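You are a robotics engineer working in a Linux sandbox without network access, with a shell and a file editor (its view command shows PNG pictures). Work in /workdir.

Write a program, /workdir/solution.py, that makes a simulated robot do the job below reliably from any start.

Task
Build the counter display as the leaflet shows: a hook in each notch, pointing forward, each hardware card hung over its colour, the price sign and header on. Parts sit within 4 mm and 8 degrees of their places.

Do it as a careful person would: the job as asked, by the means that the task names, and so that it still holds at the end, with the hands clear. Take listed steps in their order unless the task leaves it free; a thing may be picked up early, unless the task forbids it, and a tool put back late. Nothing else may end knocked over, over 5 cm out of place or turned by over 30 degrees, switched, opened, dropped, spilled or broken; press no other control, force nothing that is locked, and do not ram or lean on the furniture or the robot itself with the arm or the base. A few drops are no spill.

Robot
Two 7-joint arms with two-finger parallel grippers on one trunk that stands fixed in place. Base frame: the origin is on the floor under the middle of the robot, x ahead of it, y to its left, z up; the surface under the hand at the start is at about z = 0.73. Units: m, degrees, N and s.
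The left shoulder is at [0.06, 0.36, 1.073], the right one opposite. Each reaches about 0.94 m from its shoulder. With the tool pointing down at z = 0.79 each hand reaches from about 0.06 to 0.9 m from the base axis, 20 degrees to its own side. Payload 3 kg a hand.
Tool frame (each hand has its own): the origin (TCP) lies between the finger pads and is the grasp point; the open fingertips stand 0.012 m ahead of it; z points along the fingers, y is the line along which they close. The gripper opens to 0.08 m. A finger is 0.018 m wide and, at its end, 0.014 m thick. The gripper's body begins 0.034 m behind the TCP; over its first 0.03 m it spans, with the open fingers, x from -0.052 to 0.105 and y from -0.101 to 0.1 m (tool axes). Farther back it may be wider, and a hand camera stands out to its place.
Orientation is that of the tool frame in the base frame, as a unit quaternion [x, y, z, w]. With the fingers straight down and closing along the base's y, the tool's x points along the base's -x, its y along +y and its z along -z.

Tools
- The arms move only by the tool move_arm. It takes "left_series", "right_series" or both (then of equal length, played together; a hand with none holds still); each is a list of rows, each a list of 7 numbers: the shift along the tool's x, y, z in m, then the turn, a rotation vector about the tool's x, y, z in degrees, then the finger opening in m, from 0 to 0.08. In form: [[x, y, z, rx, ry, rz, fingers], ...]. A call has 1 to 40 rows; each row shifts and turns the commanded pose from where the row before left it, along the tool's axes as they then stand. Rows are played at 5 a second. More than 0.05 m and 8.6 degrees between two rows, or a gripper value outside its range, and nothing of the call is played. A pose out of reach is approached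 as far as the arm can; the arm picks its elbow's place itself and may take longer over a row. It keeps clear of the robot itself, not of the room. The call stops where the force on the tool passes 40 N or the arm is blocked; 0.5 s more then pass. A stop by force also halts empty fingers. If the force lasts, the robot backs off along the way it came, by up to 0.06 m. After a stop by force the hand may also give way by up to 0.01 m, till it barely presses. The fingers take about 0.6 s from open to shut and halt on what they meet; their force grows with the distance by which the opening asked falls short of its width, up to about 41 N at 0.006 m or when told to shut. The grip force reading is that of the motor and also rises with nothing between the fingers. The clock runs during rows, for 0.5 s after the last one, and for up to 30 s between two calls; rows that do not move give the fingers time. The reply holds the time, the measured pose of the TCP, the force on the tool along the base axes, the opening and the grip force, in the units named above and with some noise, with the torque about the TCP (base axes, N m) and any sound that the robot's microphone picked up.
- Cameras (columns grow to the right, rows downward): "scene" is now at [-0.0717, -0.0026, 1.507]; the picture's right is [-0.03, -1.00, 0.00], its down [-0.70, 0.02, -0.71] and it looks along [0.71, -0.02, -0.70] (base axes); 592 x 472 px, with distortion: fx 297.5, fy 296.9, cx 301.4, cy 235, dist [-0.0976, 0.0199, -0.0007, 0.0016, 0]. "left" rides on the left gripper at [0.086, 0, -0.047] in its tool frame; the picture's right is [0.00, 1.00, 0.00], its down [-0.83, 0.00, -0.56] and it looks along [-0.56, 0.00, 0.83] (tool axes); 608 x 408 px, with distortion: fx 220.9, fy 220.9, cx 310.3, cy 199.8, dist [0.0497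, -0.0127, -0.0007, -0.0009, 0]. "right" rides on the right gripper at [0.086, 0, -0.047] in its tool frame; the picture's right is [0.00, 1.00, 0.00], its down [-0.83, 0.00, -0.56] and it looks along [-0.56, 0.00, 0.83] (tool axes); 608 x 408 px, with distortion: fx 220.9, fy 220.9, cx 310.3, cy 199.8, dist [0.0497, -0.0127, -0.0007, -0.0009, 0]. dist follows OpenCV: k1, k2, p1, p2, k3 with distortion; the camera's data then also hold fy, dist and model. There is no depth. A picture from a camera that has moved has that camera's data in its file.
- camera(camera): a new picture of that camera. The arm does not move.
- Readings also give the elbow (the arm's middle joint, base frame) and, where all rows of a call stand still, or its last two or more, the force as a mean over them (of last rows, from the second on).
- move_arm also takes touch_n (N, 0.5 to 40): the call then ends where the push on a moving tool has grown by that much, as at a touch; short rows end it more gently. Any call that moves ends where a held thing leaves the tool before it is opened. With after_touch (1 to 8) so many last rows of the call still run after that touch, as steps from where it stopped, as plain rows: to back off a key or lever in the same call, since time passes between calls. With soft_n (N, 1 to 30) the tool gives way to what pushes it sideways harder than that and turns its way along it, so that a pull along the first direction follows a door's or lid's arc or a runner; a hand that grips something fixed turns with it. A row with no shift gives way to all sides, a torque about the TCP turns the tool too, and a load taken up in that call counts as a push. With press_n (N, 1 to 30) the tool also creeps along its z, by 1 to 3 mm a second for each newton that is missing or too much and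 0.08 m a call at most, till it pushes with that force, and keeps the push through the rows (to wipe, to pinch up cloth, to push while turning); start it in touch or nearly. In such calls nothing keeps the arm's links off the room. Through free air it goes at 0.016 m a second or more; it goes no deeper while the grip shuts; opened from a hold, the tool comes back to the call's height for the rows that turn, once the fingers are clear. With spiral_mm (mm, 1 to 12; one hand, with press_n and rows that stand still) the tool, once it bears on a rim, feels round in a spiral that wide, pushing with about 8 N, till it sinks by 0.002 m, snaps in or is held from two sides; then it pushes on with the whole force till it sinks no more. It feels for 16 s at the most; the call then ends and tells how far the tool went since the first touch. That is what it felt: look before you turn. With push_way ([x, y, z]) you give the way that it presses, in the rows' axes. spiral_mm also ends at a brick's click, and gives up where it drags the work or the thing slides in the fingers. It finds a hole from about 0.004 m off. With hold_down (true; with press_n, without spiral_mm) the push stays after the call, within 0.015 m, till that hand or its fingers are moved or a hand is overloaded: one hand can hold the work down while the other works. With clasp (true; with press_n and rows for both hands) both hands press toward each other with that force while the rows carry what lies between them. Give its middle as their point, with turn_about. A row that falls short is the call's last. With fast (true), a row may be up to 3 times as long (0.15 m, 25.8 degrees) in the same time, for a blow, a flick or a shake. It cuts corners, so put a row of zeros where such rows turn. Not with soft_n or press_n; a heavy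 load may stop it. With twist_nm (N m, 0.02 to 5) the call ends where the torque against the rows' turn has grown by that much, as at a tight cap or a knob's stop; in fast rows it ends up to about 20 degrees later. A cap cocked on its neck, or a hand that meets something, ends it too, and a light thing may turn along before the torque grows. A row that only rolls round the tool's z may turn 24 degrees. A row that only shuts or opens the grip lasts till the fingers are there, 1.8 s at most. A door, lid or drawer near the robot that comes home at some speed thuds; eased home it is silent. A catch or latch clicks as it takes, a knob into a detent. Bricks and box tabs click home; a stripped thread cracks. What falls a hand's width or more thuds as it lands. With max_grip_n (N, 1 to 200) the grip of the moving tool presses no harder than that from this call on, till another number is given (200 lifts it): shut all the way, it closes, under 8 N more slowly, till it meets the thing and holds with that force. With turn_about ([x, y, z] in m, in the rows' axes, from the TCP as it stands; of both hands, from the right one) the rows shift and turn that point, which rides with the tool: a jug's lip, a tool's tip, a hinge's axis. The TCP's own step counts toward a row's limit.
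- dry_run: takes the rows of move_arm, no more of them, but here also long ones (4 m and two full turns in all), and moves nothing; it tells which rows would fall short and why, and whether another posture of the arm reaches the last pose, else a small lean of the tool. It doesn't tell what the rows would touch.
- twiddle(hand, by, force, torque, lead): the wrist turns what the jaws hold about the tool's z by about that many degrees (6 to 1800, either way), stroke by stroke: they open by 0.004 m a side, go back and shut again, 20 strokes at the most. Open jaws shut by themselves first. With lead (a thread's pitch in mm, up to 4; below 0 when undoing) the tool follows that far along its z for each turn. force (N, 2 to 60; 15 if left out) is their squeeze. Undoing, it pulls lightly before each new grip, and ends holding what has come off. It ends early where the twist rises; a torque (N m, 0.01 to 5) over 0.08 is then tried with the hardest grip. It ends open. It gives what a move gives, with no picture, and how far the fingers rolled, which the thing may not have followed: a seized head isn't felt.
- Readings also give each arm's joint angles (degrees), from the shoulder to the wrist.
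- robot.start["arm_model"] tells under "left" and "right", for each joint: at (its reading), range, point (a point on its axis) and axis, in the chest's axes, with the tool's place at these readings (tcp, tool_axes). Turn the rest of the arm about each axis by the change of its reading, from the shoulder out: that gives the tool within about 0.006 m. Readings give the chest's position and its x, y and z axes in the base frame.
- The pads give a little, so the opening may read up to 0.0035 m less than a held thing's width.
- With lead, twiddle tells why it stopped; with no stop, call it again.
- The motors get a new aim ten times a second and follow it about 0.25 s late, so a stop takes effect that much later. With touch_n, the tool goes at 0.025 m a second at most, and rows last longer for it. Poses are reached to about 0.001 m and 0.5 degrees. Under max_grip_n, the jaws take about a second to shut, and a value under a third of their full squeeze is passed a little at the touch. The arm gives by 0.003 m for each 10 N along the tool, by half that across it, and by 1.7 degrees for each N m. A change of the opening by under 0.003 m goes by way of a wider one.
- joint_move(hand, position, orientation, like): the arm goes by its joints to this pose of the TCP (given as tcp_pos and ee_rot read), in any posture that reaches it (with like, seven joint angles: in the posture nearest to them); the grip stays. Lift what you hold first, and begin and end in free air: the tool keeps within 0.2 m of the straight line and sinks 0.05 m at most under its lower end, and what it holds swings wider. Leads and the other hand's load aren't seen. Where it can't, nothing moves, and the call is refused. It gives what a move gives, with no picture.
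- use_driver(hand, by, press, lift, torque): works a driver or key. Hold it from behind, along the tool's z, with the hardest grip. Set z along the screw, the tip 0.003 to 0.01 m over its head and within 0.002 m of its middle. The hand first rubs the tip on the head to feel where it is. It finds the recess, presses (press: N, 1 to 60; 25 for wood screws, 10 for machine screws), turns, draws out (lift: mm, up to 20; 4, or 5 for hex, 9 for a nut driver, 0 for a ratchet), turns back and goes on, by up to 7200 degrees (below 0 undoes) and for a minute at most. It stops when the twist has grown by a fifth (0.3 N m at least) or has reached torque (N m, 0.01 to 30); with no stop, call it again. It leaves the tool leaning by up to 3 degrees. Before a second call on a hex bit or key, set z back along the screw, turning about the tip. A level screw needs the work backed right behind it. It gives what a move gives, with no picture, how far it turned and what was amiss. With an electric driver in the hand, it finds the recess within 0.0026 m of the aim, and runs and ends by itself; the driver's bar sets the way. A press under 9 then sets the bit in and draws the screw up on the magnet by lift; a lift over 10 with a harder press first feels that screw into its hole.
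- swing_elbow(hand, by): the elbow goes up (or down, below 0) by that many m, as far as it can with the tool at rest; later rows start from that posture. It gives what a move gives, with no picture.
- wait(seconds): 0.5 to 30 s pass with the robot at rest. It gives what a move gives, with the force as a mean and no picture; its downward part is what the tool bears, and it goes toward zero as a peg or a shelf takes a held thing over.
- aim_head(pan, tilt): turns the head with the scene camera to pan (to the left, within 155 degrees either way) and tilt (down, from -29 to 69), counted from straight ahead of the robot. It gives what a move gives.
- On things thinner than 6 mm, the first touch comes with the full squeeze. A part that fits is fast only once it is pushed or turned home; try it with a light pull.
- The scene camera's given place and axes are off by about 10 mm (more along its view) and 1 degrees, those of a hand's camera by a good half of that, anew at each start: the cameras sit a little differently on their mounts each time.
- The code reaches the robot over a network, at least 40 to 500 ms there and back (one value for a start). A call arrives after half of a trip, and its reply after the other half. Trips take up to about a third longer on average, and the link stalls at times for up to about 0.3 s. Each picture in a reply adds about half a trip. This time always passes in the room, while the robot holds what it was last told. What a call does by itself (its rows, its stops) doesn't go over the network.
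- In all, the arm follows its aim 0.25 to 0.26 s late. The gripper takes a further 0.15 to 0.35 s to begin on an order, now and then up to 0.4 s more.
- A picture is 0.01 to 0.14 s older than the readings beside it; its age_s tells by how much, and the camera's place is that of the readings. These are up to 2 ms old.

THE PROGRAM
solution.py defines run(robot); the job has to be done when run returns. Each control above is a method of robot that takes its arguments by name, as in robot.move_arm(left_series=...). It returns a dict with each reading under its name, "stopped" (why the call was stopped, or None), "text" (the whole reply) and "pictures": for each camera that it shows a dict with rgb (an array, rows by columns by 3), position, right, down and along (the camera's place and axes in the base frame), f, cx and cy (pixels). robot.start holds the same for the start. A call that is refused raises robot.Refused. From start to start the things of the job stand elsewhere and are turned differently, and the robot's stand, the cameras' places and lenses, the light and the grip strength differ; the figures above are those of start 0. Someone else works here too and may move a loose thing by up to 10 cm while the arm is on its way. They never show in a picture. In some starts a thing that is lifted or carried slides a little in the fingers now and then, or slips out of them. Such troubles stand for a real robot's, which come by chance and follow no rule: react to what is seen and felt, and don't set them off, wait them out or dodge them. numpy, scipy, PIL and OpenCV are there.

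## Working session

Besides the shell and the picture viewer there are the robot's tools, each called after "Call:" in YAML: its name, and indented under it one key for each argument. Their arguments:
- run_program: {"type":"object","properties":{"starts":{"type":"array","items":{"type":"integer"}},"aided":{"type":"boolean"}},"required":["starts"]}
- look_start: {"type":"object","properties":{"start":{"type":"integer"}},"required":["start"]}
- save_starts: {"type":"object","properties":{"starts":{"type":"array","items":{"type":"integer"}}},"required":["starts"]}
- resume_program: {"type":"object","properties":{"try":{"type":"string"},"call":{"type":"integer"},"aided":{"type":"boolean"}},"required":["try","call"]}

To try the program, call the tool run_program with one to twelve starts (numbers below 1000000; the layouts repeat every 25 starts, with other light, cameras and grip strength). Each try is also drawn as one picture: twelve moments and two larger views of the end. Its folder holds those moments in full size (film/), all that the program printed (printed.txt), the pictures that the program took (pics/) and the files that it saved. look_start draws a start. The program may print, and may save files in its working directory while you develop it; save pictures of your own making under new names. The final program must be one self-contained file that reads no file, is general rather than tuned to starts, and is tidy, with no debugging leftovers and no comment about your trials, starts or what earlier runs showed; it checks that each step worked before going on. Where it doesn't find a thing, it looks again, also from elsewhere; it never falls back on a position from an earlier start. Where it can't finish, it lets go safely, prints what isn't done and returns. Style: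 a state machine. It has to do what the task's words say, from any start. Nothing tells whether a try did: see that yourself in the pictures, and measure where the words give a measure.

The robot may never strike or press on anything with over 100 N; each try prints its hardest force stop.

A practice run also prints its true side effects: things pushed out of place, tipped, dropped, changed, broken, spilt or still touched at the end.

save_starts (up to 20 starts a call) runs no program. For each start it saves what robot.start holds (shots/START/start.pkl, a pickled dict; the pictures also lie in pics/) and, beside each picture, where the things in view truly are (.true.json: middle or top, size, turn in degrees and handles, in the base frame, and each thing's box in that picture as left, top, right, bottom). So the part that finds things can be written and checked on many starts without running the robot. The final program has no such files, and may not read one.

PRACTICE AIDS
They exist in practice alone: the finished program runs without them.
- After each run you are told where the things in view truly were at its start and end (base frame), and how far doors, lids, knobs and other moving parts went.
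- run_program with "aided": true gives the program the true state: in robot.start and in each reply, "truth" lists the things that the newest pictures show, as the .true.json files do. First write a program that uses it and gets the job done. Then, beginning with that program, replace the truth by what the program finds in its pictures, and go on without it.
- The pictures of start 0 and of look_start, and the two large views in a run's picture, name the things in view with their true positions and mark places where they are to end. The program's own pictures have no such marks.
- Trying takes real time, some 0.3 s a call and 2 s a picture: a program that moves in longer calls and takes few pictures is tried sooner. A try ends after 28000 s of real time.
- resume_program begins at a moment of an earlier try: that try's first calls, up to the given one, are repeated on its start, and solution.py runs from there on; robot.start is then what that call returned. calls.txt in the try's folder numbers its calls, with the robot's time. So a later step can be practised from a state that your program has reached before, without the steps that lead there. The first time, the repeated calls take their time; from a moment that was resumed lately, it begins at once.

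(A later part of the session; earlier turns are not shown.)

```bash
cd /workdir; grep -v "snap" runs/007_start1/printed.txt | cut -c1-215 | head -118
```

```text
post right w18 sc 0.97 | [ -3   0 132] from tilt 60 az 0 cam_z +0.87 [ 34  71  -3  49 -77  28 -84] to place[ 0.81  -0.28   0.756]tilt 60 az 90 cam_z +0.87 [-6 58 -1 64 62 80 58] real 3
  truth [0.825, 0.11, 0.835] -90.0 0 off 0.0 mm 0.0
  at t=17 r F [-1.1, 0.4, -0.9] [-0.02, 0.0, 0.01] w 26.1 0.0 lag [-0.6  0.1 -0.2]   
  shut t=21 r F [-0.4, -0.4, 0.5] [-0.02, 0.0, 0.01] w 17.8 22.7 lag [-0.2 -0.1 -0.3]   
  lift t=23 r F [1.0, 0.6, -0.2] [0.03, -0.02, -0.02] w 17.8 23.0 lag [-0.1 -0.8  0.8]  part [100.1 239.3  50.6   0.    0.    0. ]  
  truth [0.824, 0.109, 0.872] -90.0 0 off 14.1 mm 0.0
  above t=37 r F [-0.1, 0.0, -1.3] [-0.01, 0.0, 0.03] w 17.8 22.9 lag [-0.6  0.7  0. ]  part [  85.6 -150.    65.7   -0.2    0.4   90.4]  
  truth [0.811, -0.281, 0.887] 0.0 1 off 14.2 mm 0.5
  in t=42 r F [-1.1, -0.1, 0.3] [0.03, -0.01, -0.03] w 17.8 23.1 lag [0. 0. 0.]  part [  86.5 -149.5   30.4   -0.1   -0.1   90.2] stopped in row 21 (right hand): the force on the tool change 
  press t=44 r F [-2.0, 1.0, 6.9] [-0.05, 0.1, -0.03] w 17.8 23.1 lag [ 0.2 -0.1  2.9]  part [  86.4 -149.6   30.3   -0.     0.    90.3]  
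  press_n t=45 r F [-3.9, 0.4, 14.9] [0.01, 0.26, -0.04] w 17.8 22.8 lag [ 0.5 -0.4  2.7]  part [  86.9 -149.6   30.1   -0.    -0.1   90.3]  
  up t=47 r F [-2.1, 0.0, 10.2] [0.01, 0.16, 0.0] w 17.8 22.7 lag [-0.2 -0.1 -2.9]  part [  86.7 -149.7   30.2   -0.    -0.1   90.3]  
  probe t=49 r F [-6.3, 0.4, 10.4] [-0.02, 0.34, -0.03] w 17.9 23.5 lag [-1.8  0.2 -2.9]  part [  87.3 -149.7   30.2    0.2    0.3   90.3]  
  probe t=51 r F [1.5, 0.3, 8.8] [0.02, -0.14, -0.02] w 17.8 23.1 lag [ 0.1 -0.2 -3.3]  part [  85.4 -149.6   29.8   -0.4   -0.7   90.2]  
  probe t=54 r F [-1.4, -1.5, 10.2] [-0.2, 0.18, -0.04] w 17.8 22.9 lag [-0.4 -1.2 -3.1]  part [  86.4 -148.7   30.    -0.3    0.2   90.2]  
  probe t=56 r F [-1.0, 2.8, 8.0] [0.2, 0.09, -0.04] w 17.8 23.1 lag [-0.7  1.6 -3.4]  part [  86.  -150.3   29.7    0.3   -0.3   90.3]  
  down t=59 r F [0.1, 0.3, 1.4] [-0.1, -0.03, -0.03] w 17.8 23.2 lag [0. 0. 0.]  part [  86.4 -149.9   30.2   -0.3    0.2   90.2] stopped in row 5 (right hand): the force on the tool changed 
  rest t=60 r F [0.1, -1.2, -0.5] [-0.17, -0.04, 0.0] w 17.8 23.3 lag [-1.   0.7 -0.2]  part [  86.4 -149.9   30.2   -0.3    0.2   90.2]  
  open t=61 r F [0.1, 0.7, 0.4] [-0.05, 0.01, 0.0] w 25.6 0.0 lag [-1.3  1.  -0.6]   
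  back t=63 r F [-0.3, 0.6, 0.9] [-0.02, 0.01, 0.04] w 25.6 0.1 lag [-0.9 -1.8 -1.4]   
  truth [0.81, -0.28, 0.851] 0.0 0 off 14.3 mm 0.3
post left w18 sc 1.51 | [-10   0 140] from tilt 45 az 0 cam_z +0.71 [ 10  45  -3  90 -82   4 -91] to place[0.81  0.02  0.756]tilt 45 az 0 cam_z +0.71 [ 23  49   0  82 -67  18 -97] real 86
  truth [0.825, 0.19, 0.835] -90.0 0 off 0.0 mm 0.0
  at t=79 l F [-0.2, 0.4, -0.4] [-0.01, -0.01, 0.02] w 26.0 0.0 lag [-0.3  0.3  0.2]   
  shut t=82 l F [0.2, 0.1, 0.6] [-0.01, 0.03, -0.01] w 17.6 23.1 lag [-0.3 -0.2  0.5]   
  lift t=84 l F [0.6, 0.5, -0.7] [-0.03, 0.02, -0.01] w 17.6 22.7 lag [-0.4  0.2 -0.7]  part [ 99.9 320.4  48.3   0.    0.    0. ]  
  truth [0.825, 0.19, 0.885] -90.0 0 off 1.3 mm 0.0
  above t=89 l F [-0.7, 0.7, 0.6] [-0.05, -0.01, 0.02] w 17.6 23.0 lag [ 0.3 -0.3 -0.1]  part [ 85.7 149.8  66.1  -0.1  -0.   -0. ]  
  truth [0.811, 0.02, 0.902] -90.0 0 off 0.5 mm 0.1
  in t=95 l F [-0.6, -0.3, 0.7] [-0.13, 0.03, 0.03] w 17.6 23.2 lag [0. 0. 0.]  part [ 85.3 150.4  15.4   0.    0.   -0.1] stopped in row 29 (left hand): the force on the tool changed 
  press t=97 l F [-0.5, -2.2, 5.9] [-0.12, 0.0, 0.01] w 17.6 22.8 lag [-0.4  0.4  3. ]  part [ 85.3 150.2  15.4  -0.2  -0.1  -0.1]  
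  press_n t=98 l F [-1.6, -0.6, 13.3] [-0.03, 0.05, 0.03] w 17.6 22.7 lag [-0.4  0.   2.8]  part [ 85.9 150.1  15.3  -0.1  -0.4  -0.2]  
  up t=100 l F [-1.5, -0.8, 9.9] [-0.03, -0.06, 0.0] w 17.6 22.8 lag [ 0.4 -0.1 -3. ]  part [ 86.3 150.2  15.3   0.   -0.4  -0. ]  
  probe t=102 l F [-3.8, -0.4, 11.4] [0.02, 0.08, -0.01] w 17.6 22.6 lag [-0.7 -0.4 -2.9]  part [ 87.6 149.9  15.3   0.   -0.1  -0. ]  
  probe t=104 l F [1.8, -0.7, 9.1] [-0.09, -0.21, -0.01] w 17.6 22.9 lag [ 1.6  0.3 -3.2]  part [ 85.  150.5  15.1  -0.   -0.6   0.1]  
  probe t=107 l F [0.2, -3.1, 10.3] [-0.26, -0.09, -0.04] w 17.6 23.5 lag [-0.5 -1.7 -3.1]  part [ 85.3 150.7  15.2  -0.4  -0.4  -0. ]  
  probe t=109 l F [-0.7, 2.1, 10.5] [0.11, 0.04, -0.01] w 17.6 22.9 lag [ 0.6  1.7 -3.4]  part [ 86.1 149.8  14.8   0.3  -0.3   0.1]  
  down t=112 l F [0.7, -1.3, 0.2] [-0.08, 0.0, 0.02] w 17.6 23.2 lag [0. 0. 0.]  part [ 86.  150.   14.9  -0.1  -0.4  -0. ] stopped in row 6 (left hand): the force on the tool changed  
  rest t=113 l F [0.1, -2.6, -0.1] [-0.27, -0.01, -0.02] w 17.6 22.9 lag [0.3 0.5 0.3]  part [ 86.  150.   14.9  -0.1  -0.4  -0. ]  
  open t=114 l F [-0.4, -0.3, 0.5] [-0.02, 0.03, 0.01] w 26.4 0.1 lag [ 0.6  1.1 -0.3]   
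  back t=116 l F [0.7, 1.1, -0.2] [0.02, -0.01, -0.02] w 26.4 0.0 lag [ 1.   1.2 -0.8]   
  truth [0.81, 0.02, 0.851] -90.0 0 off 1.9 mm 0.0
post floor 0.02205631625098281
price sign right w4 sc 1.90 | [ 0  0 36] from tilt 0 az -90 cam_z +0.00 [ -9  33   2 121  -3  26 -95] to place[ 0.748 -0.13   0.756]tilt 0 az -90 cam_z +0.00 [ 19  52  -1  81   1  47 -72] real 153
  truth [0.625, -0.43, 0.761] -90.0 0 off 0.0 mm 0.0
  at t=131 r F [-0.1, 0.0, -0.5] [-0.02, 0.0, 0.03] w 11.7 0.2 lag [ 0.3 -0.4  0.3]   
  shut t=134 r F [0.4, 0.9, 0.3] [0.01, 0.0, 0.02] w 3.2 23.4 lag [0.2 0.9 0.3]   
  lift t=136 r F [0.9, -0.3, -0.2] [0.0, 0.02, 0.0] w 3.2 22.6 lag [ 0.  -0.3  1. ]  part [-100.1 -301.2   50.7    0.    -0.2   -0. ]  
  truth [0.625, -0.431, 0.811] -90.0 0 off 0.7 mm 0.2
  above t=143 r F [-0.4, 1.1, -0.6] [0.0, 0.0, -0.02] w 3.2 22.2 lag [-0.3 -0.3 -0.5]  part [23.3 -0.3 40.5  0.2 -0.2 -0.2]  
  truth [0.749, -0.129, 0.797] -90.0 1 off 4.7 mm 0.3
  in t=146 r F [-0.5, -0.7, -0.6] [0.01, 0.0, 0.03] w 3.2 22.5 lag [0. 0. 0.]  part [23.7  0.3 28.1 -0.3 -0.2 -0.2] stopped in row 9 (right hand): the force on the tool changed 
  press t=147 r F [-1.2, -0.9, 0.5] [-0.03, 0.0, 0.03] w 3.2 23.0 lag [-0.3 -0.9 -0.7]  part [23.4 -0.7 24.4 -0.5 -0.2 -0.2]  
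  press_n t=149 r F [-4.5, -2.5, 11.4] [-0.23, 0.14, 0.05] w 3.2 22.5 lag [0. 0. 0.]  part [23.8 -0.3 20.4 -0.6 -0.2 -0. ]  
  up t=150 r F [-1.9, -1.8, 4.3] [-0.19, 0.04, 0.04] w 3.2 22.8 lag [-0.2  0.  -2.9]  part [23.6 -0.3 20.5 -0.6 -0.1 -0. ]  
  probe t=152 r F [-8.7, -2.3, 5.3] [-0.12, 0.28, -0.05] w 3.3 23.2 lag [-2.   0.1 -2.8]  part [24.5 -0.1 20.6 -0.5  0.3 -0. ]  
  probe t=154 r F [0.3, -1.5, 3.8] [-0.07, -0.07, 0.03] w 3.5 23.0 lag [ 1.7 -0.2 -2.8]  part [22.7 -0.4 20.6 -0.4 -0.4 -0. ]  
  down t=157 r F [-0.7, -1.2, 0.5] [-0.04, 0.03, 0.0] w 3.5 23.6 lag [0. 0. 0.]  part [23.6 -0.1 20.6 -0.2 -0.1 -0. ] stopped in row 5 (right hand): the force on the tool changed 
  rest t=158 r F [-0.6, 0.2, 0.7] [-0.02, 0.05, 0.01] w 3.5 22.7 lag [-0.1  0.   0. ]  part [23.6 -0.1 20.6 -0.2 -0.1 -0. ]  
  open t=160 r F [-0.7, 0.7, 0.1] [0.02, 0.02, 0.0] w 12.5 0.0 lag [-0.1  0.   0. ]   
  back t=162 r F [-0.3, -0.4, -0.8] [0.01, 0.04, 0.01] w 12.5 0.1 lag [ 0.6 -0.1 -0.3]   
  truth [0.749, -0.129, 0.777] -90.0 0 off 4.8 mm 0.3
crossbar right w14 sc 1.19 | [ 0 70 20] from tilt 15 az -90 cam_z +0.26 [ 33  50  -4  87 -12  50 -52] to place[ 0.81  -0.13   0.908]tilt 15 az 90 cam_z +0.26 [ 18  49 -14  68  28  65  86] real 208
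  truth [0.665, -0.13, 0.76] -90.0 0 off 0.0 mm 0.0
  at t=173 r F [0.6, 0.6, -0.7] [0.0, 0.03, 0.0] w 22.5 0.1 lag [ 0.1 -0.1 -0.3]   
  shut t=177 r F [0.6, -0.5, -0.2] [0.0, 0.0, 0.0] w 13.6 22.6 lag [-0.3 -0.6  0. ]   
  lift t=179 r F [-0.5, 0.1, 0.6] [0.07, 0.03, -0.01] w 13.6 23.1 lag [-0.5  0.4  0.2]  part [-60.2   1.   58.1   0.1   0.1  -0. ]  
  truth [0.665, -0.129, 0.81] -90.0 0 off 0.3 mm 0.1
  above t=188 r F [-0.5, 0.1, -0.4] [-0.01, -0.02, -0.01] w 13.6 22.9 lag [-0.1 -0.2 -0.6]  part [ 85.4  -0.5 228.4   0.    0.  179.9]  
  truth [0.81, -0.13, 0.98] 90.0 0 off 0.7 mm 0.2
  in t=196 r F [-0.4, 0.8, 0.2] [0.01, 0.02, -0.01] w 13.6 23.3 lag [0. 0. 0.]  part [ 86.1   0.5 165.9  -0.1  -0.4 179.7] stopped in row 34 (right hand): the force on the tool change 
  press t=198 r F [-0.7, 1.1, 3.7] [0.03, 0.02, -0.04] w 13.6 23.3 lag [ 0.2 -0.8  3. ]  part [ 86.2  -0.3 165.8  -0.2  -0.3 179.8]  
  press_n t=200 r F [-1.6, 1.0, 9.4] [-0.01, 0.08, -0.03] w 13.6 22.7 lag [ 0.4 -0.8  3. ]  part [ 86.4  -0.3 165.9  -0.3  -0.4 179.8]  
  rest t=201 r F [-2.0, 1.4, 9.7] [-0.01, 0.08, -0.02] w 13.6 23.4 lag [0. 0. 0.]  part [ 86.4  -0.3 165.9  -0.3  -0.4 179.8]  
  open t=203 r F [-0.3, -0.5, 0.0] [0.01, -0.01, -0.01] w 21.5 0.1 lag [-0.1 -0.1  0. ]   
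  back t=205 r F [0.2, 0.2, 0.6] [0.02, 0.0, -0.01] w 21.5 0.0 lag [0. 0. 0.]   
  truth [0.811, -0.13, 0.918] 90.0 0 off 0.5 mm 0.3
bar 0.16589546263508648
hook left w16 sc 3.65 | [ 0  0 17] from tilt 30 az 32 cam_z +0.50 [  1  59   6  81 -57  26 -96] to table[0.65  0.035 0.74 ]tilt 30 az 30 cam_z +0.50 [ 31  47   0 100 -59  31 -68] real 267
  truth [0.8, 0.275, 0.752] -58.0 0 off 0.0 mm 0.0
  at t=222 l F [0.2, -0.1, 0.7] [-0.04, -0.01, 0.01] w 24.6 0.0 lag [0.  0.6 0.7]   
  shut t=225 l F [-0.1, -0.7, 0.3] [0.01, -0.03, -0.02] w 15.6 23.6 lag [ 0.2 -0.1  0.2]   
  lift t=227 l F [-0.1, -0.2, -1.2] [0.02, 0.02, -0.01] w 15.6 22.7 lag [ 0.9 -0.6  0. ]  part [100.5 420.   49.5   0.    0.1  32. ]  
  truth [0.801, 0.275, 0.802] -58.0 0 off 0.6 mm 0.1
  above t=234 l F [-0.5, -0.5, -0.3] [0.02, 0.03, -0.03] w 15.6 23.2 lag [-0.1  0.   0.8]  part [-74.3 164.9  41.3  -0.1   0.3  30. ]  
  truth [0.625, 0.02, 0.794] -60.0 0 off 0.6 mm 0.3
  in t=239 l F [0.6, -0.1, 0.1] [-0.03, 0.0, 0.05] w 15.6 22.7 lag [0. 0. 0.]  part [-74.5 164.1  -0.4  -0.2  -0.1  30. ] stopped in row 22 (left hand): the force on the tool changed 
  rest t=240 l F [-0.4, 0.2, -0.2] [0.04, 0.06, -0.02] w 15.6 23.1 lag [0.2 0.4 0. ]  part [-74.5 164.1  -0.4  -0.2  -0.1  30. ]  
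  open t=242 l F [0.3, 1.3, 0.7] [-0.02, -0.03, 0.03] w 23.8 0.0 lag [0.2 0.3 0. ]   
  back t=244 l F [-0.7, -0.2, 0.1] [0.0, 0.03, -0.04] w 23.8 0.0 lag [ 0.   1.8 -0.5]   
  truth [0.625, 0.02, 0.752] -60.0 0 off 0.4 mm 0.3
hook right w21 sc 1.53 | [ 0 -1 20] from tilt 15 az 119 cam_z -0.26 [  26   54    7   84   14   43 -101] to place[ 0.81  -0.232  0.912]tilt 15 az 90 cam_z -0.26 [  1  47   8  70  10  62 -88] real 312
  truth [0.625, 0.02, 0.752] -60.0 0 off 0.4 mm 0.3
  at t=259 r F [0.3, -0.5, -0.8] [0.0, -0.01, 0.03] w 28.6 0.1 lag [-0.2  0.5  0.5]   
  shut t=263 r F [0.3, -1.1, 1.3] [-0.05, 0.01, 0.0] w 20.8 23.5 lag [-0.2  0.5  0.3]   
  lift t=265 r F [0.2, -0.3, 0.4] [-0.02, 0.01, 0.01] w 20.8 23.0 lag [ 0.1 -0.1  0.5]  part [-74.  163.9  49.8  -0.1  -0.2  29.7]  
  truth [0.626, 0.019, 0.802] -60.0 0 off 0.4 mm 0.4
  above t=272 r F [-0.3, -0.9, 0.1] [-0.06, 0.0, 0.02] w 20.8 22.9 lag [ 0.8 -0.1 -0.7]  part [  86.2 -102.   196.     0.1    0.2    0.1]  
  truth [0.782, -0.232, 0.949] -90.0 0 off 0.7 mm 0.2
  in t=277 r F [-0.1, -0.2, 0.1] [0.02, 0.03, -0.02] w 20.8 23.4 lag [0. 0. 0.]  part [  85.9 -102.1  165.3   -0.1   -0.2   -0.5] stopped in row 19 (right hand): the force on the tool change 
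  rest t=278 r F [0.3, -0.2, 0.0] [0.0, 0.02, 0.03] w 20.8 22.3 lag [0. 0. 0.]  part [  85.9 -102.1  165.3   -0.1   -0.2   -0.5]  
  open t=280 r F [0.2, 0.5, 0.7] [0.01, 0.0, -0.01] w 28.8 0.0 lag [0. 0. 0.]   
  back t=282 r F [-0.3, 0.4, 0.1] [-0.01, 0.05, 0.0] w 28.8 0.0 lag [ 0.1 -0.3 -0.1]   
  truth [0.781, -0.232, 0.918] -90.0 0 off 0.7 mm 0.6
hook left w16 sc 4.17 | [ 0  0 16] from tilt 0 az -15 cam_z -0.00 [16 56  2 81 -2 44  3] to table[0.654 0.02  0.74 ]tilt 0 az 0 cam_z -0.00 [32 50 -2 92  3 38 28] real 357
  truth [0.72, 0.153, 0.752] -105.0 0 off 0.0 mm 0.0
  at t=298 l F [0.0, 0.0, 0.4] [0.0, 0.02, 0.06] w 23.8 0.2 lag [ 0.3  0.5 -0.2]   
  shut t=302 l F [0.1, 0.6, -0.6] [-0.03, -0.01, 0.0] w 15.8 22.9 lag [ 0.   0.1 -0.1]   
  lift t=304 l F [0.3, -0.2, 0.8] [0.02, 0.0, 0.01] w 15.8 23.2 lag [ 0.  -0.9 -0.7]  part [ 23.2 274.4  49.1  -0.1   0.3 -15. ]  
  truth [0.72, 0.153, 0.801] -105.0 0 off 1.1 mm 0.4
  above t=310 l F [0.9, 0.4, -0.5] [0.01, 0.03, 0.03] w 15.8 22.9 lag [-0.3 -0.5 -0.2]  part [-70.6 150.1  40.   -0.1   0.3   0.3]  
  truth [0.625, 0.02, 0.792] -90.0 0 off 0.3 mm 0.4
  in t=315 l F [-0.6, 0.1, 1.9] [0.0, -0.05, 0.01] w 15.8 22.7 lag [0.5 0.3 1.4]  part [-69.9 151.   -0.4   0.3   0.2   0.3]  
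  rest t=316 l F [0.7, 0.1, 2.7] [-0.02, -0.02, -0.02] w 15.8 23.4 lag [0.5 0.2 1.4]  part [-69.9 151.   -0.4   0.3   0.2   0.3]  
  open t=318 l F [-0.4, 1.0, 0.6] [-0.01, -0.01, 0.0] w 23.8 0.0 lag [-0.1  0.2  0.7]   
  back t=320 l F [0.0, -0.1, 0.6] [0.01, 0.0, 0.02] w 23.8 0.0 lag [-0.1 -0.9  1.5]   
  truth [0.625, 0.021, 0.752] -90.0 0 off 0.9 mm 0.3
hook right w21 sc 1.50 | [ 0 -4 23] from tilt 30 az 90 cam_z +0.50 [31 50 -2 94 56 33 73] to place[ 0.81  -0.164  0.912]tilt 30 az 90 cam_z +0.50 [13 49 -7 68 39 64 80] real 398
```

View /workdir/runs/007_start1/film.png

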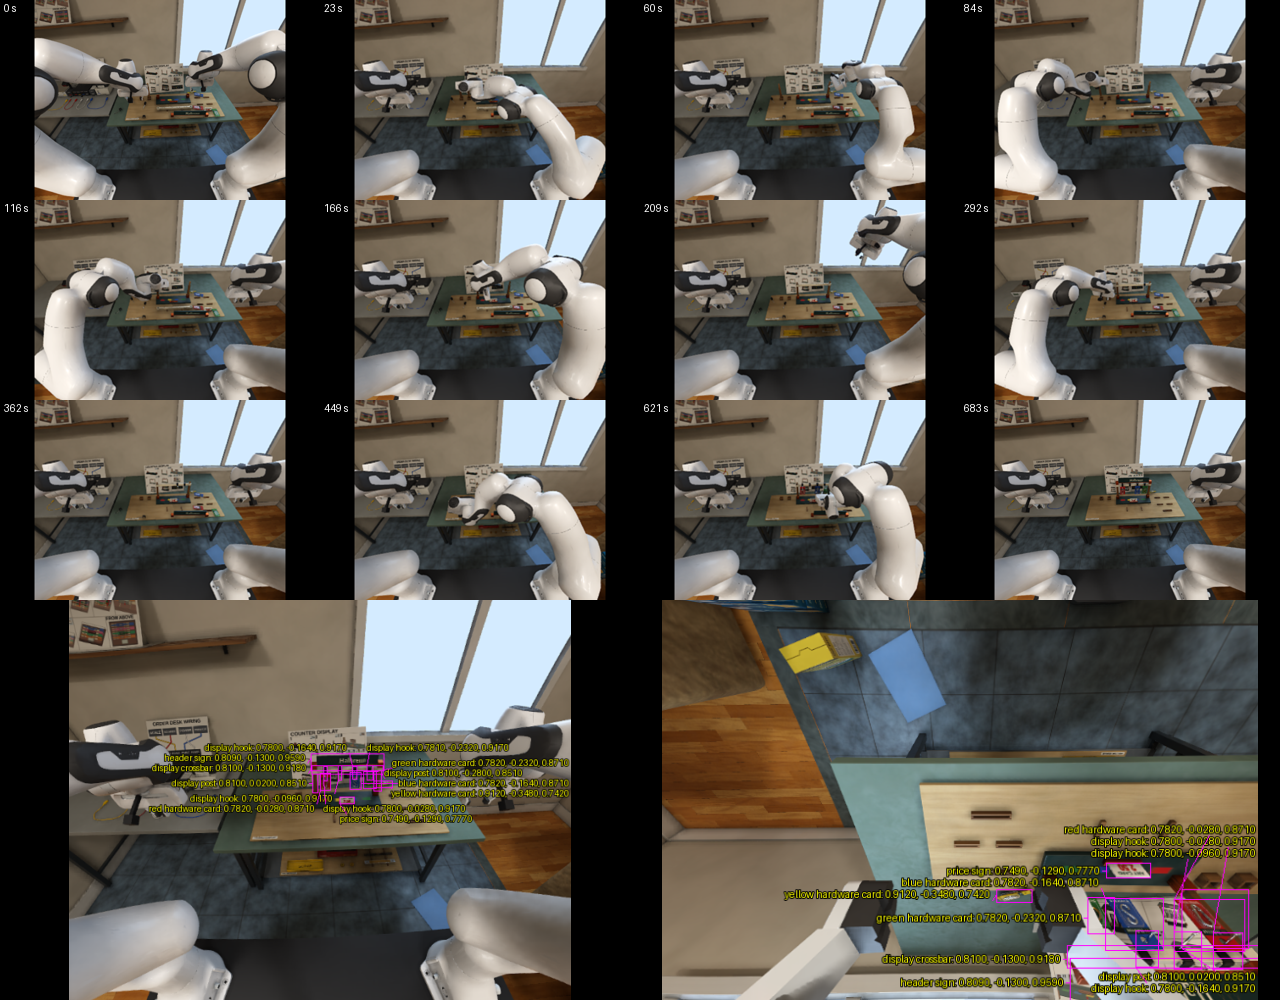

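```bash
cd /workdir; grep -v "snap" runs/007_start1/printed.txt | cut -c1-200 | tail -n +119 | grep -v "^  at\|^  open\|^  back\|^  rest" | sed 's/ \[[-0-9., ]*\] w / w /' | head -100; grep -v snap runs/007_start12/printed.txt | grep "truth\|^[a-z]\| in " | cut -c1-200; grep snap runs/007_start1/printed.txt | awk '{printf "%s:%s%s ", $2,$3,$NF}'
```

```text
  truth [0.625, 0.021, 0.752] -90.0 0 off 0.9 mm 0.3
  shut t=338 r F [1.2, 0.0, 0.1] w 21.3 23.3 lag [1.  0.7 0.1]   
  lift t=340 r F [-1.0, 0.9, 0.1] w 21.3 23.2 lag [ 0.  -0.1  0.2]  part [-71.5 150.1  49.    0.2   0.2  -0. ]  
  truth [0.624, 0.02, 0.802] -90.0 0 off 0.7 mm 0.3
  above t=347 r F [0.7, 0.7, -0.6] w 21.3 23.8 lag [0.2 0.5 0.6]  part [ 85.4 -33.8 197.7  -0.2   0.1   0.4]  
  truth [0.781, -0.164, 0.95] -90.0 0 off 0.3 mm 0.4
  in t=352 r F [-0.2, 0.0, 0.6] w 21.3 22.3 lag [0. 0. 0.]  part [ 86.  -34.5 164.9  -0.1   0.1  -0.1] stopped in row 19 (right hand): the force on the tool change 
  truth [0.781, -0.164, 0.917] -90.0 1 off 0.5 mm 0.2
hook left w16 sc 4.14 | [ 0  0 16] from tilt 0 az -47 cam_z -0.00 [ -2  43   0 107  -1  30 -48] to table[0.654 0.02  0.74 ]tilt 0 az 0 cam_z -0.00 [32 50 -2 92  3 38 28] real 447
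  truth [0.666, 0.401, 0.742] -137.0 0 off 0.0 mm 0.0
  shut t=375 l F [-0.4, 0.4, 0.8] w 16.1 22.8 lag [ 0.2 -0.6 -0.1]   
  lift t=377 l F [0.6, -0.1, -0.1] w 15.1 23.2 lag [-0.3 -1.3 -0.7]  part [-39.5 508.9  39.1   0.    0.  -47. ]  
  truth [0.667, 0.399, 0.774] -137.0 0 off 17.5 mm 0.0
  above t=382 l F [0.1, 0.7, 0.0] w 15.1 23.0 lag [-0.7  0.5  0.1]  part [-71.  150.3  40.1  -0.2   0.1   0.1]  
  truth [0.626, 0.02, 0.776] -90.0 1 off 16.5 mm 0.2
  in t=386 l F [0.3, -0.5, 0.7] w 15.1 23.1 lag [0. 0. 0.]  part [-69.7 149.8  16.4  -0.2   0.1   0.1] stopped in row 14 (left hand): the force on the tool changed 
  truth [0.627, 0.02, 0.752] -90.0 0 off 16.7 mm 0.2
hook right w21 sc 1.43 | [ 0 -1 19] from tilt 15 az 90 cam_z -0.26 [ 24  49   8  94  15  31 -73] to place[ 0.81  -0.096  0.912]tilt 15 az 90 cam_z -0.26 [ 12  54   7  58  10  64 -78] real 503
  truth [0.627, 0.02, 0.752] -90.0 0 off 16.7 mm 0.2
hook right w21 sc 1.64 | [ 0 -1 19] from tilt 15 az 90 cam_z -0.26 [ 24  51   8  92  14  30 -73] to place[ 0.81  -0.096  0.912]tilt 15 az 90 cam_z -0.26 [ 13  54   6  58  10  64 -78] real 513
  truth [0.627, 0.02, 0.752] -90.0 0 off 0.0 mm 0.0
  shut t=411 r F [-0.3, -0.1, -0.2] w 21.1 23.3 lag [ 0.  -0.3  0.2]   
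  lift t=413 r F [1.1, -0.5, 0.2] w 21.1 23.3 lag [-0.3  0.8 -0.2]  part [-69.  151.1  49.3   0.    0.    0. ]  
  truth [0.626, 0.021, 0.802] -90.0 0 off 0.8 mm 0.0
  above t=422 r F [-0.3, 0.1, -1.0] w 21.1 22.9 lag [ 0.1 -0.6  0.5]  part [ 85.3  34.3 196.6  -0.2   0.2   0. ]  
  truth [0.781, -0.096, 0.949] -90.0 0 off 0.3 mm 0.3
  in t=426 r F [0.3, 0.1, 0.8] w 21.1 22.7 lag [0. 0. 0.]  part [ 84.9  34.9 165.8   0.3   0.2  -0.1] stopped in row 19 (right hand): the force on the tool change 
  truth [0.781, -0.095, 0.917] -90.0 2 off 1.3 mm 0.4
hook right w21 sc 1.12 | [ 0 -4 23] from tilt 30 az -4 cam_z +0.50 [ 51  51  -7  93 -49  24 -85] to place[ 0.81  -0.028  0.912]tilt 30 az 90 cam_z +0.50 [ 24  58 -12  54  43  65  91] real 578
  truth [0.581, 0.172, 0.752] 176.0 0 off 0.0 mm 0.0
  shut t=447 r F [0.3, 0.6, 0.6] w 21.1 23.1 lag [ 0.6  0.2 -0. ]   
  lift t=449 r F [0.1, 0.6, -0.5] w 21.1 23.3 lag [ 1.1  0.1 -0. ]  part [-145.5  272.7   49.7    0.     0.   -94. ]  
  truth [0.582, 0.173, 0.802] 176.0 0 off 1.2 mm 0.0
  above t=461 r F [-0.6, 0.3, -0.5] w 21.1 22.8 lag [ 0.1 -0.  -0. ]  part [ 85.6 101.4 196.5   0.2  -0.1  -0.1]  
  truth [0.78, -0.029, 0.949] -90.0 0 off 1.4 mm 0.2
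  in t=466 r F [-0.6, -0.2, 0.9] w 21.1 23.3 lag [0. 0. 0.]  part [ 86.  101.7 165.5  -0.    0.3  -0. ] stopped in row 19 (right hand): the force on the tool change 
  truth [0.781, -0.028, 0.917] -90.0 2 off 1.2 mm 0.3
red card right w44 sc 1.25 | [ 16   5 -12] from tilt 15 az 169 cam_z +0.26 [ -1  43   2 100   2  51  11] to table[0.625 0.02  0.747]tilt 15 az 120 cam_z +0.26 [26 51  7 90 15 41 79] real 659
  truth [0.665, -0.352, 0.747] -11.0 90 off 0.0 mm 0.0
  shut t=491 r F [0.0, 0.0, 0.4] w 44.3 23.0 lag [-0.2 -0.1 -0.7]   
  lift t=493 r F [0.0, 1.1, 0.2] w 44.3 23.0 lag [-0.7  1.1 -0.1]  part [ -60.5 -220.8   57.6   61.1  -74.1   61.1]  
  truth [0.665, -0.352, 0.798] -11.0 90 off 1.4 mm 0.0
  above t=502 r F [-0.2, 0.1, -0.4] w 44.3 22.7 lag [-0.4 -0.9 -0.3]  part [-100.1  150.4   46.9   23.8  -87.7   23.7]  
  truth [0.625, 0.019, 0.787] -59.0 90 off 1.4 mm 0.7
  in t=507 r F [0.1, -0.7, 0.3] w 44.3 23.3 lag [0. 0. 0.]  part [-99.2 149.9   7.1  23.7 -87.9  23.6] stopped in row 21 (right hand): the force on the tool change 
  truth [0.625, 0.019, 0.747] -60.0 90 off 1.1 mm 0.3
red card right w46 sc 0.97 | [  9   0 -12] from tilt 15 az 29 cam_z -0.26 [ 25  49   8 101 -21  17  19] to place[ 0.781 -0.028  0.875]tilt 75 az -0 cam_z +0.97 [  28   48    0   91 -135   41  -29] rea
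  truth [0.625, 0.019, 0.747] -60.0 90 off 1.1 mm 0.3
  shut t=526 r F [-0.3, 0.9, -0.3] w 44.5 22.9 lag [ 0.1 -0.1 -0. ]   
  lift t=528 r F [0.0, 0.3, -0.4] w 44.5 22.8 lag [-0.6 -0.3 -0.2]  part [-99.9 149.6  57.   23.5 -87.7  23.9]  
  truth [0.625, 0.018, 0.797] -60.0 90 off 1.6 mm 0.3
  above t=537 r F [-0.3, -0.9, -0.8] w 44.5 22.6 lag [ 0.1  0.3 -0.1]  part [  1.1 101.9 140.1  -0.7   0.7 179.8]  
  truth [0.727, -0.028, 0.881] 90.0 1 off 1.3 mm 0.7
  in t=544 r F [0.3, -0.3, -0.5] w 44.5 22.4 lag [ 0. -0. -0.]  part [ 55.9 101.6 135.3   0.1  -0.2 179.8]  
  truth [0.782, -0.028, 0.872] 90.0 2 off 3.5 mm 0.2
yellow card NONE real 788
blue card right w32 sc -0.44 | [16  0 -9] from tilt 15 az 70 cam_z -0.26 [-10  72   8  50   9  55 -82] to place[ 0.781 -0.164  0.875]tilt 75 az -0 cam_z +0.97 [  24   39   -7  105 -153   40  -12] real
  truth [0.853, -0.411, 0.747] -20.0 90 off 0.0 mm 0.0
  shut t=568 r F [-0.4, 0.0, 0.7] w 30.4 23.2 lag [ 0.3 -0.1  0.8]   
  lift t=570 r F [-0.3, 0.4, -0.7] w 30.4 22.8 lag [-0.8  0.1  0.4]  part [ 126.8 -280.8   56.6   54.4  -77.5   54.2]  
  truth [0.852, -0.41, 0.797] -20.0 90 off 0.9 mm 0.2
  above t=582 r F [-0.4, 0.5, -0.4] w 30.4 22.5 lag [-0.3 -0.2  0.3]  part [  0.1 -34.7 140.8  -0.   -0.  179.7]  
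  truth [0.725, -0.165, 0.88] 90.0 0 off 0.9 mm 0.4
  in t=589 r F [-0.7, 0.9, 0.5] w 30.4 23.0 lag [-0.3  0.6  0.8]  part [  56.   -33.1  136.1    0.    -0.  -179.8]  
  truth [0.782, -0.164, 0.871] 90.0 2 off 5.3 mm 0.2
green card right w46 sc -0.66 | [6 0 6] from tilt 0 az 0 cam_z +0.00 [ -35   37   18  122  -27   25 -176] to place[ 0.781 -0.232  0.875]tilt 90 az -0 cam_z +1.00 [  37   43  -25  111 -159   57    6] r
  truth [0.594, -0.497, 0.747] 90.0 90 off 0.0 mm 0.0
  shut t=610 r F [0.7, 0.8, -0.4] w 44.6 23.2 lag [-0.5 -0.2 -0. ]   
  lift t=612 r F [-0.5, -0.1, -1.0] w 44.6 22.7 lag [-0.4  0.1 -0.3]  part [-130.9 -366.7   56.7  127.3   -0.   127.3]  
  truth [0.594, -0.497, 0.797] 89.0 90 off 0.4 mm 1.0
  above t=623 r F [-0.5, -0.3, -0.3] w 44.7 23.0 lag [-0.2 -0.4  0.9]  part [   0.6 -102.4  140.7    0.2    0.2 -179.8]  
  truth [0.726, -0.233, 0.878] 90.0 1 off 2.8 mm 0.3
  in t=630 r F [0.7, -0.9, -0.8] w 44.7 23.2 lag [-0.1 -0.5  0.3]  part [  56.1 -102.3  134.6   -0.1    0.7  179.7]  
  truth [0.782, -0.232, 0.871] 90.0 2 off 4.1 mm 0.6
header left w6 sc 1.08 | [   0 -113   56] from tilt 60 az -93 cam_z +0.87 [34 49  3 95 96 45 42] to place[ 0.81  -0.13   0.926]tilt 60 az -90 cam_z +0.87 [18 57 -1 56 67 65 77] real 926
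  truth [0.575, -0.251, 0.773] 87.0 0 off 0.0 mm 0.0
  shut t=656 l F [0.2, -0.5, -1.0] w 5.8 22.9 lag [-0.1 -0.9  0. ]   
  lift t=658 l F [-0.3, -0.5, -2.0] w 5.8 22.8 lag [-0.5  0.3 -0.1]  part [-150.4 -119.6   49.5   -0.    -0.3  177. ]  
  truth [0.575, -0.25, 0.823] 87.0 0 off 0.8 mm 0.2
  above t=665 l F [0.2, 0.3, 0.6] w 5.8 22.9 lag [-0.5 -0.2  0.9]  part [ 84.6  -0.2 226.3  -0.1  -0.1 179.8]  
  truth [0.81, -0.13, 0.997] 89.0 1 off 2.4 mm 0.8
  in t=671 l F [0.5, 0.4, 0.6] w 5.8 22.9 lag [0. 0. 0.]  part [ 85.8  -0.7 187.3  -0.1   1.  180. ] stopped in row 24 (left hand): the force on the tool changed 
  press t=672 l F [0.0, 0.4, 6.6] w 5.8 23.0 lag [-0.5  0.   2.9]  part [  85.3   -0.2  186.2   -0.1   -0.2 -180. ]  
  press_n t=674 l F [-1.1, 0.7, 10.2] w 5.8 22.9 lag [0.  0.1 2.8]  part [ 85.7  -0.2 186.2   0.1   0.2 180. ]  
  truth [0.809, -0.13, 0.959] 90.0 1 off 1.6 mm 0.1
post right w18 sc 0.96 | [ -3   0 132] from tilt 60 az 0 cam_z +0.87 [ 34  71  -3  48 -77  28 -84] to place[ 0.81  -0.28   0.756]tilt 60 az 90 cam_z +0.87 [-6 58 -1 64 62 80 58] real 3
  truth [0.825, 0.11, 0.835] -90.0 0 off 0.0 mm 0.0
  truth [0.825, 0.11, 0.885] -90.0 0 off 1.2 mm 0.2
  truth [0.809, -0.28, 0.901] 1.0 0 off 1.3 mm 0.7
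  in t=41 r F [0.2, -2.0, 0.3] [-0.1, 0.03, -0.03] w 17.6 32.8 lag [0. 0. 0.]  part [  85.9 -149.9   15.8   -0.2    0.1   90.3] stopped in row 27 (right hand): the force on the tool change 
  down t=58 r F [0.7, 1.3, 1.3] [0.2, -0.01, 0.01] w 17.6 32.9 lag [0. 0. 0.]  part [  86.  -149.1   15.5   -0.4   -0.2   89.9] stopped in row 6 (right hand): the force on the tool changed 
  truth [0.81, -0.28, 0.851] 0.0 0 off 2.3 mm 0.5
post left w18 sc 1.51 | [-10   0 140] from tilt 45 az 0 cam_z +0.71 [ 10  45  -3  90 -82   4 -91] to place[0.81  0.02  0.756]tilt 45 az 0 cam_z +0.71 [ 23  49   0  82 -67  18 -97] real 83
  truth [0.825, 0.19, 0.835] -90.0 0 off 0.0 mm 0.0
  truth [0.825, 0.189, 0.885] -90.0 0 off 0.7 mm 0.2
  truth [0.811, 0.02, 0.902] -90.0 0 off 0.7 mm 0.4
  in t=93 l F [0.3, 0.6, 0.3] [0.11, 0.04, -0.03] w 17.1 32.6 lag [0. 0. 0.]  part [ 85.6 149.5  15.8  -0.3  -0.3   0.1] stopped in row 29 (left hand): the force on the tool changed 
  down t=109 l F [-0.1, 0.2, 1.5] [0.05, 0.06, 0.02] w 17.1 33.5 lag [0. 0. 0.]  part [ 85.8 148.2  15.4  -0.5  -0.4   0. ] stopped in row 7 (left hand): the force on the tool changed  
  truth [0.81, 0.02, 0.851] -90.0 0 off 1.4 mm 0.5
post floor 0.015008750380079094
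price sign right w4 sc 1.90 | [ 0  0 35] from tilt 0 az -90 cam_z +0.00 [-10  33   2 121  -3  26 -95] to place[ 0.748 -0.13   0.756]tilt 0 az -90 cam_z +0.00 [ 19  53  -1  81   1  47 -72] real 148
  truth [0.625, -0.43, 0.761] -90.0 0 off 0.0 mm 0.0
  truth [0.625, -0.431, 0.811] -90.0 0 off 0.7 mm 0.0
  truth [0.748, -0.13, 0.802] -90.0 1 off 0.3 mm 0.3
  in t=142 r F [-1.1, 0.8, -0.2] [0.01, -0.04, 0.01] w 3.6 33.1 lag [0. 0. 0.]  part [23.4  0.2 16.2 -0.1  0.2  0.2] stopped in row 17 (right hand): the force on the tool change 
  down t=154 r F [0.4, 0.3, 1.1] [0.02, -0.02, 0.0] w 3.6 33.1 lag [0. 0. 0.]  part [22.8  0.4 15.9  0.1  0.1  0.2] stopped in row 6 (right hand): the force on the tool changed 
  truth [0.748, -0.13, 0.777] -90.0 0 off 0.6 mm 0.2
crossbar right w14 sc 1.34 | [  0 -68  17] from tilt 0 az -90 cam_z +0.00 [ 15  41   0 108   0  31 -75] to place[ 0.81  -0.13   0.901]tilt 0 az -90 cam_z +0.00 [ 12  51   1  64   0  65 -78] real 205
  truth [0.665, -0.13, 0.76] -90.0 0 off 0.0 mm 0.0
  truth [0.665, -0.131, 0.81] -90.0 0 off 0.7 mm 0.2
  truth [0.811, -0.13, 0.974] -90.0 0 off 0.5 mm 0.3
  in t=187 r F [-0.3, 0.0, 0.5] [0.05, 0.0, 0.01] w 13.4 33.2 lag [0. 0. 0.]  part [ 85.7  -0.2 165.8  -0.1   0.1   0. ] stopped in row 33 (right hand): the force on the tool change 
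  truth [0.811, -0.13, 0.918] -90.0 0 off 1.1 mm 0.1
bar 0.16530385545334647
hook left w16 sc 4.04 | [ 0  0 16] from tilt 0 az -124 cam_z -0.00 [   5   61    2   70   -2   49 -117] to table[0.65  0.035 0.74 ]tilt 0 az -30 cam_z -0.00 [31 48 -2 95  2 37 -3] real 255
  truth [0.821, 0.305, 0.752] 146.0 0 off 0.0 mm 0.0
  truth [0.821, 0.305, 0.802] 146.0 0 off 0.2 mm 0.0
  File "<frozen runpy>", line 203, in _run_module_as_main
  File "<frozen runpy>", line 88, in _run_code
  File "/workdir/dev/exp1.py", line 77, in run
  File "/workdir/dev/exp1.py", line 61, in do
  File "/workdir/dev/exp1.py", line 37, in put
  File "/workdir/src/g_arm.py", line 136, in travel
  File "/workdir/src/g_arm.py", line 158, in swing
0:poststandoff 1:postnear 2:postheld 3:postabove 4:postin 5:postdone 6:poststandoff 7:postnear 8:postheld 9:postabove 10:postin 11:postdone 12:pricestandoff 13:pricenear 14:priceheld 15:priceabove 16:pricein 17:pricedone 18:crossbarstandoff 19:crossbarnear 20:crossbarheld 21:crossbarabove 22:crossbarin 23:crossbardone 24:hookstandoff 25:hooknear 26:hookheld 27:hookabove 28:hookin 29:hookdone 30:hookstandoff 31:hooknear 32:hookheld 33:hookabove 34:hookin 35:hookdone 36:hookstandoff 37:hooknear 38:hookheld 39:hookabove 40:hookin 41:hookdone 42:hookstandoff 43:hooknear 44:hookheld 45:hookabove 46:hookin 47:hookdone 48:hookstandoff 49:hooknear 50:hookheld 51:hookabove 52:hookin 53:hookdone 54:hookstandoff 55:hookstandoff 56:hooknear 57:hookheld 58:hookabove 59:hookin 60:hookdone 61:hookstandoff 62:hooknear 63:hookheld 64:hookabove 65:hookin 66:hookdone 67:redstandoff 68:rednear 69:redheld 70:redabove 71:redin 72:reddone 73:redstandoff 74:rednear 75:redheld 76:redabove 77:redin 78:reddone 79:bluestandoff 80:bluenear 81:blueheld 82:blueabove 83:bluein 84:bluedone 85:greenstandoff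 86:greennear 87:greenheld 88:greenabove 89:greenin 90:greendone 91:headerstandoff 92:headernear 93:headerheld 94:headerabove 95:headerin 96:headerdone 
```

```bash
cd /workdir && ls && wc -l src/*.py dev/*.py
```

```text
dev
mon.py
pics
runs
shots
solution.py
src
start0
tr.py
tr2.py
up.py
v
   98 src/a_geom.py
  109 src/b_kin.py
  172 src/c_shape.py
  140 src/d_kit.py
   91 src/e_view.py
   52 src/f_world.py
  198 src/g_arm.py
  194 src/h_plan.py
   46 dev/ba.py
    7 dev/common.py
   80 dev/exp1.py
   47 dev/explib.py
   36 dev/fake.py
   29 dev/kin0.py
   14 dev/m0.py
   50 dev/m1.py
  114 dev/m2.py
   20 dev/m3.py
   18 dev/o1.py
    9 dev/sn.py
   10 dev/t_far.py
   25 dev/t_ik.py
    6 dev/t_kit.py
   13 dev/t_plan.py
   27 dev/viz.py
 1605 total
```

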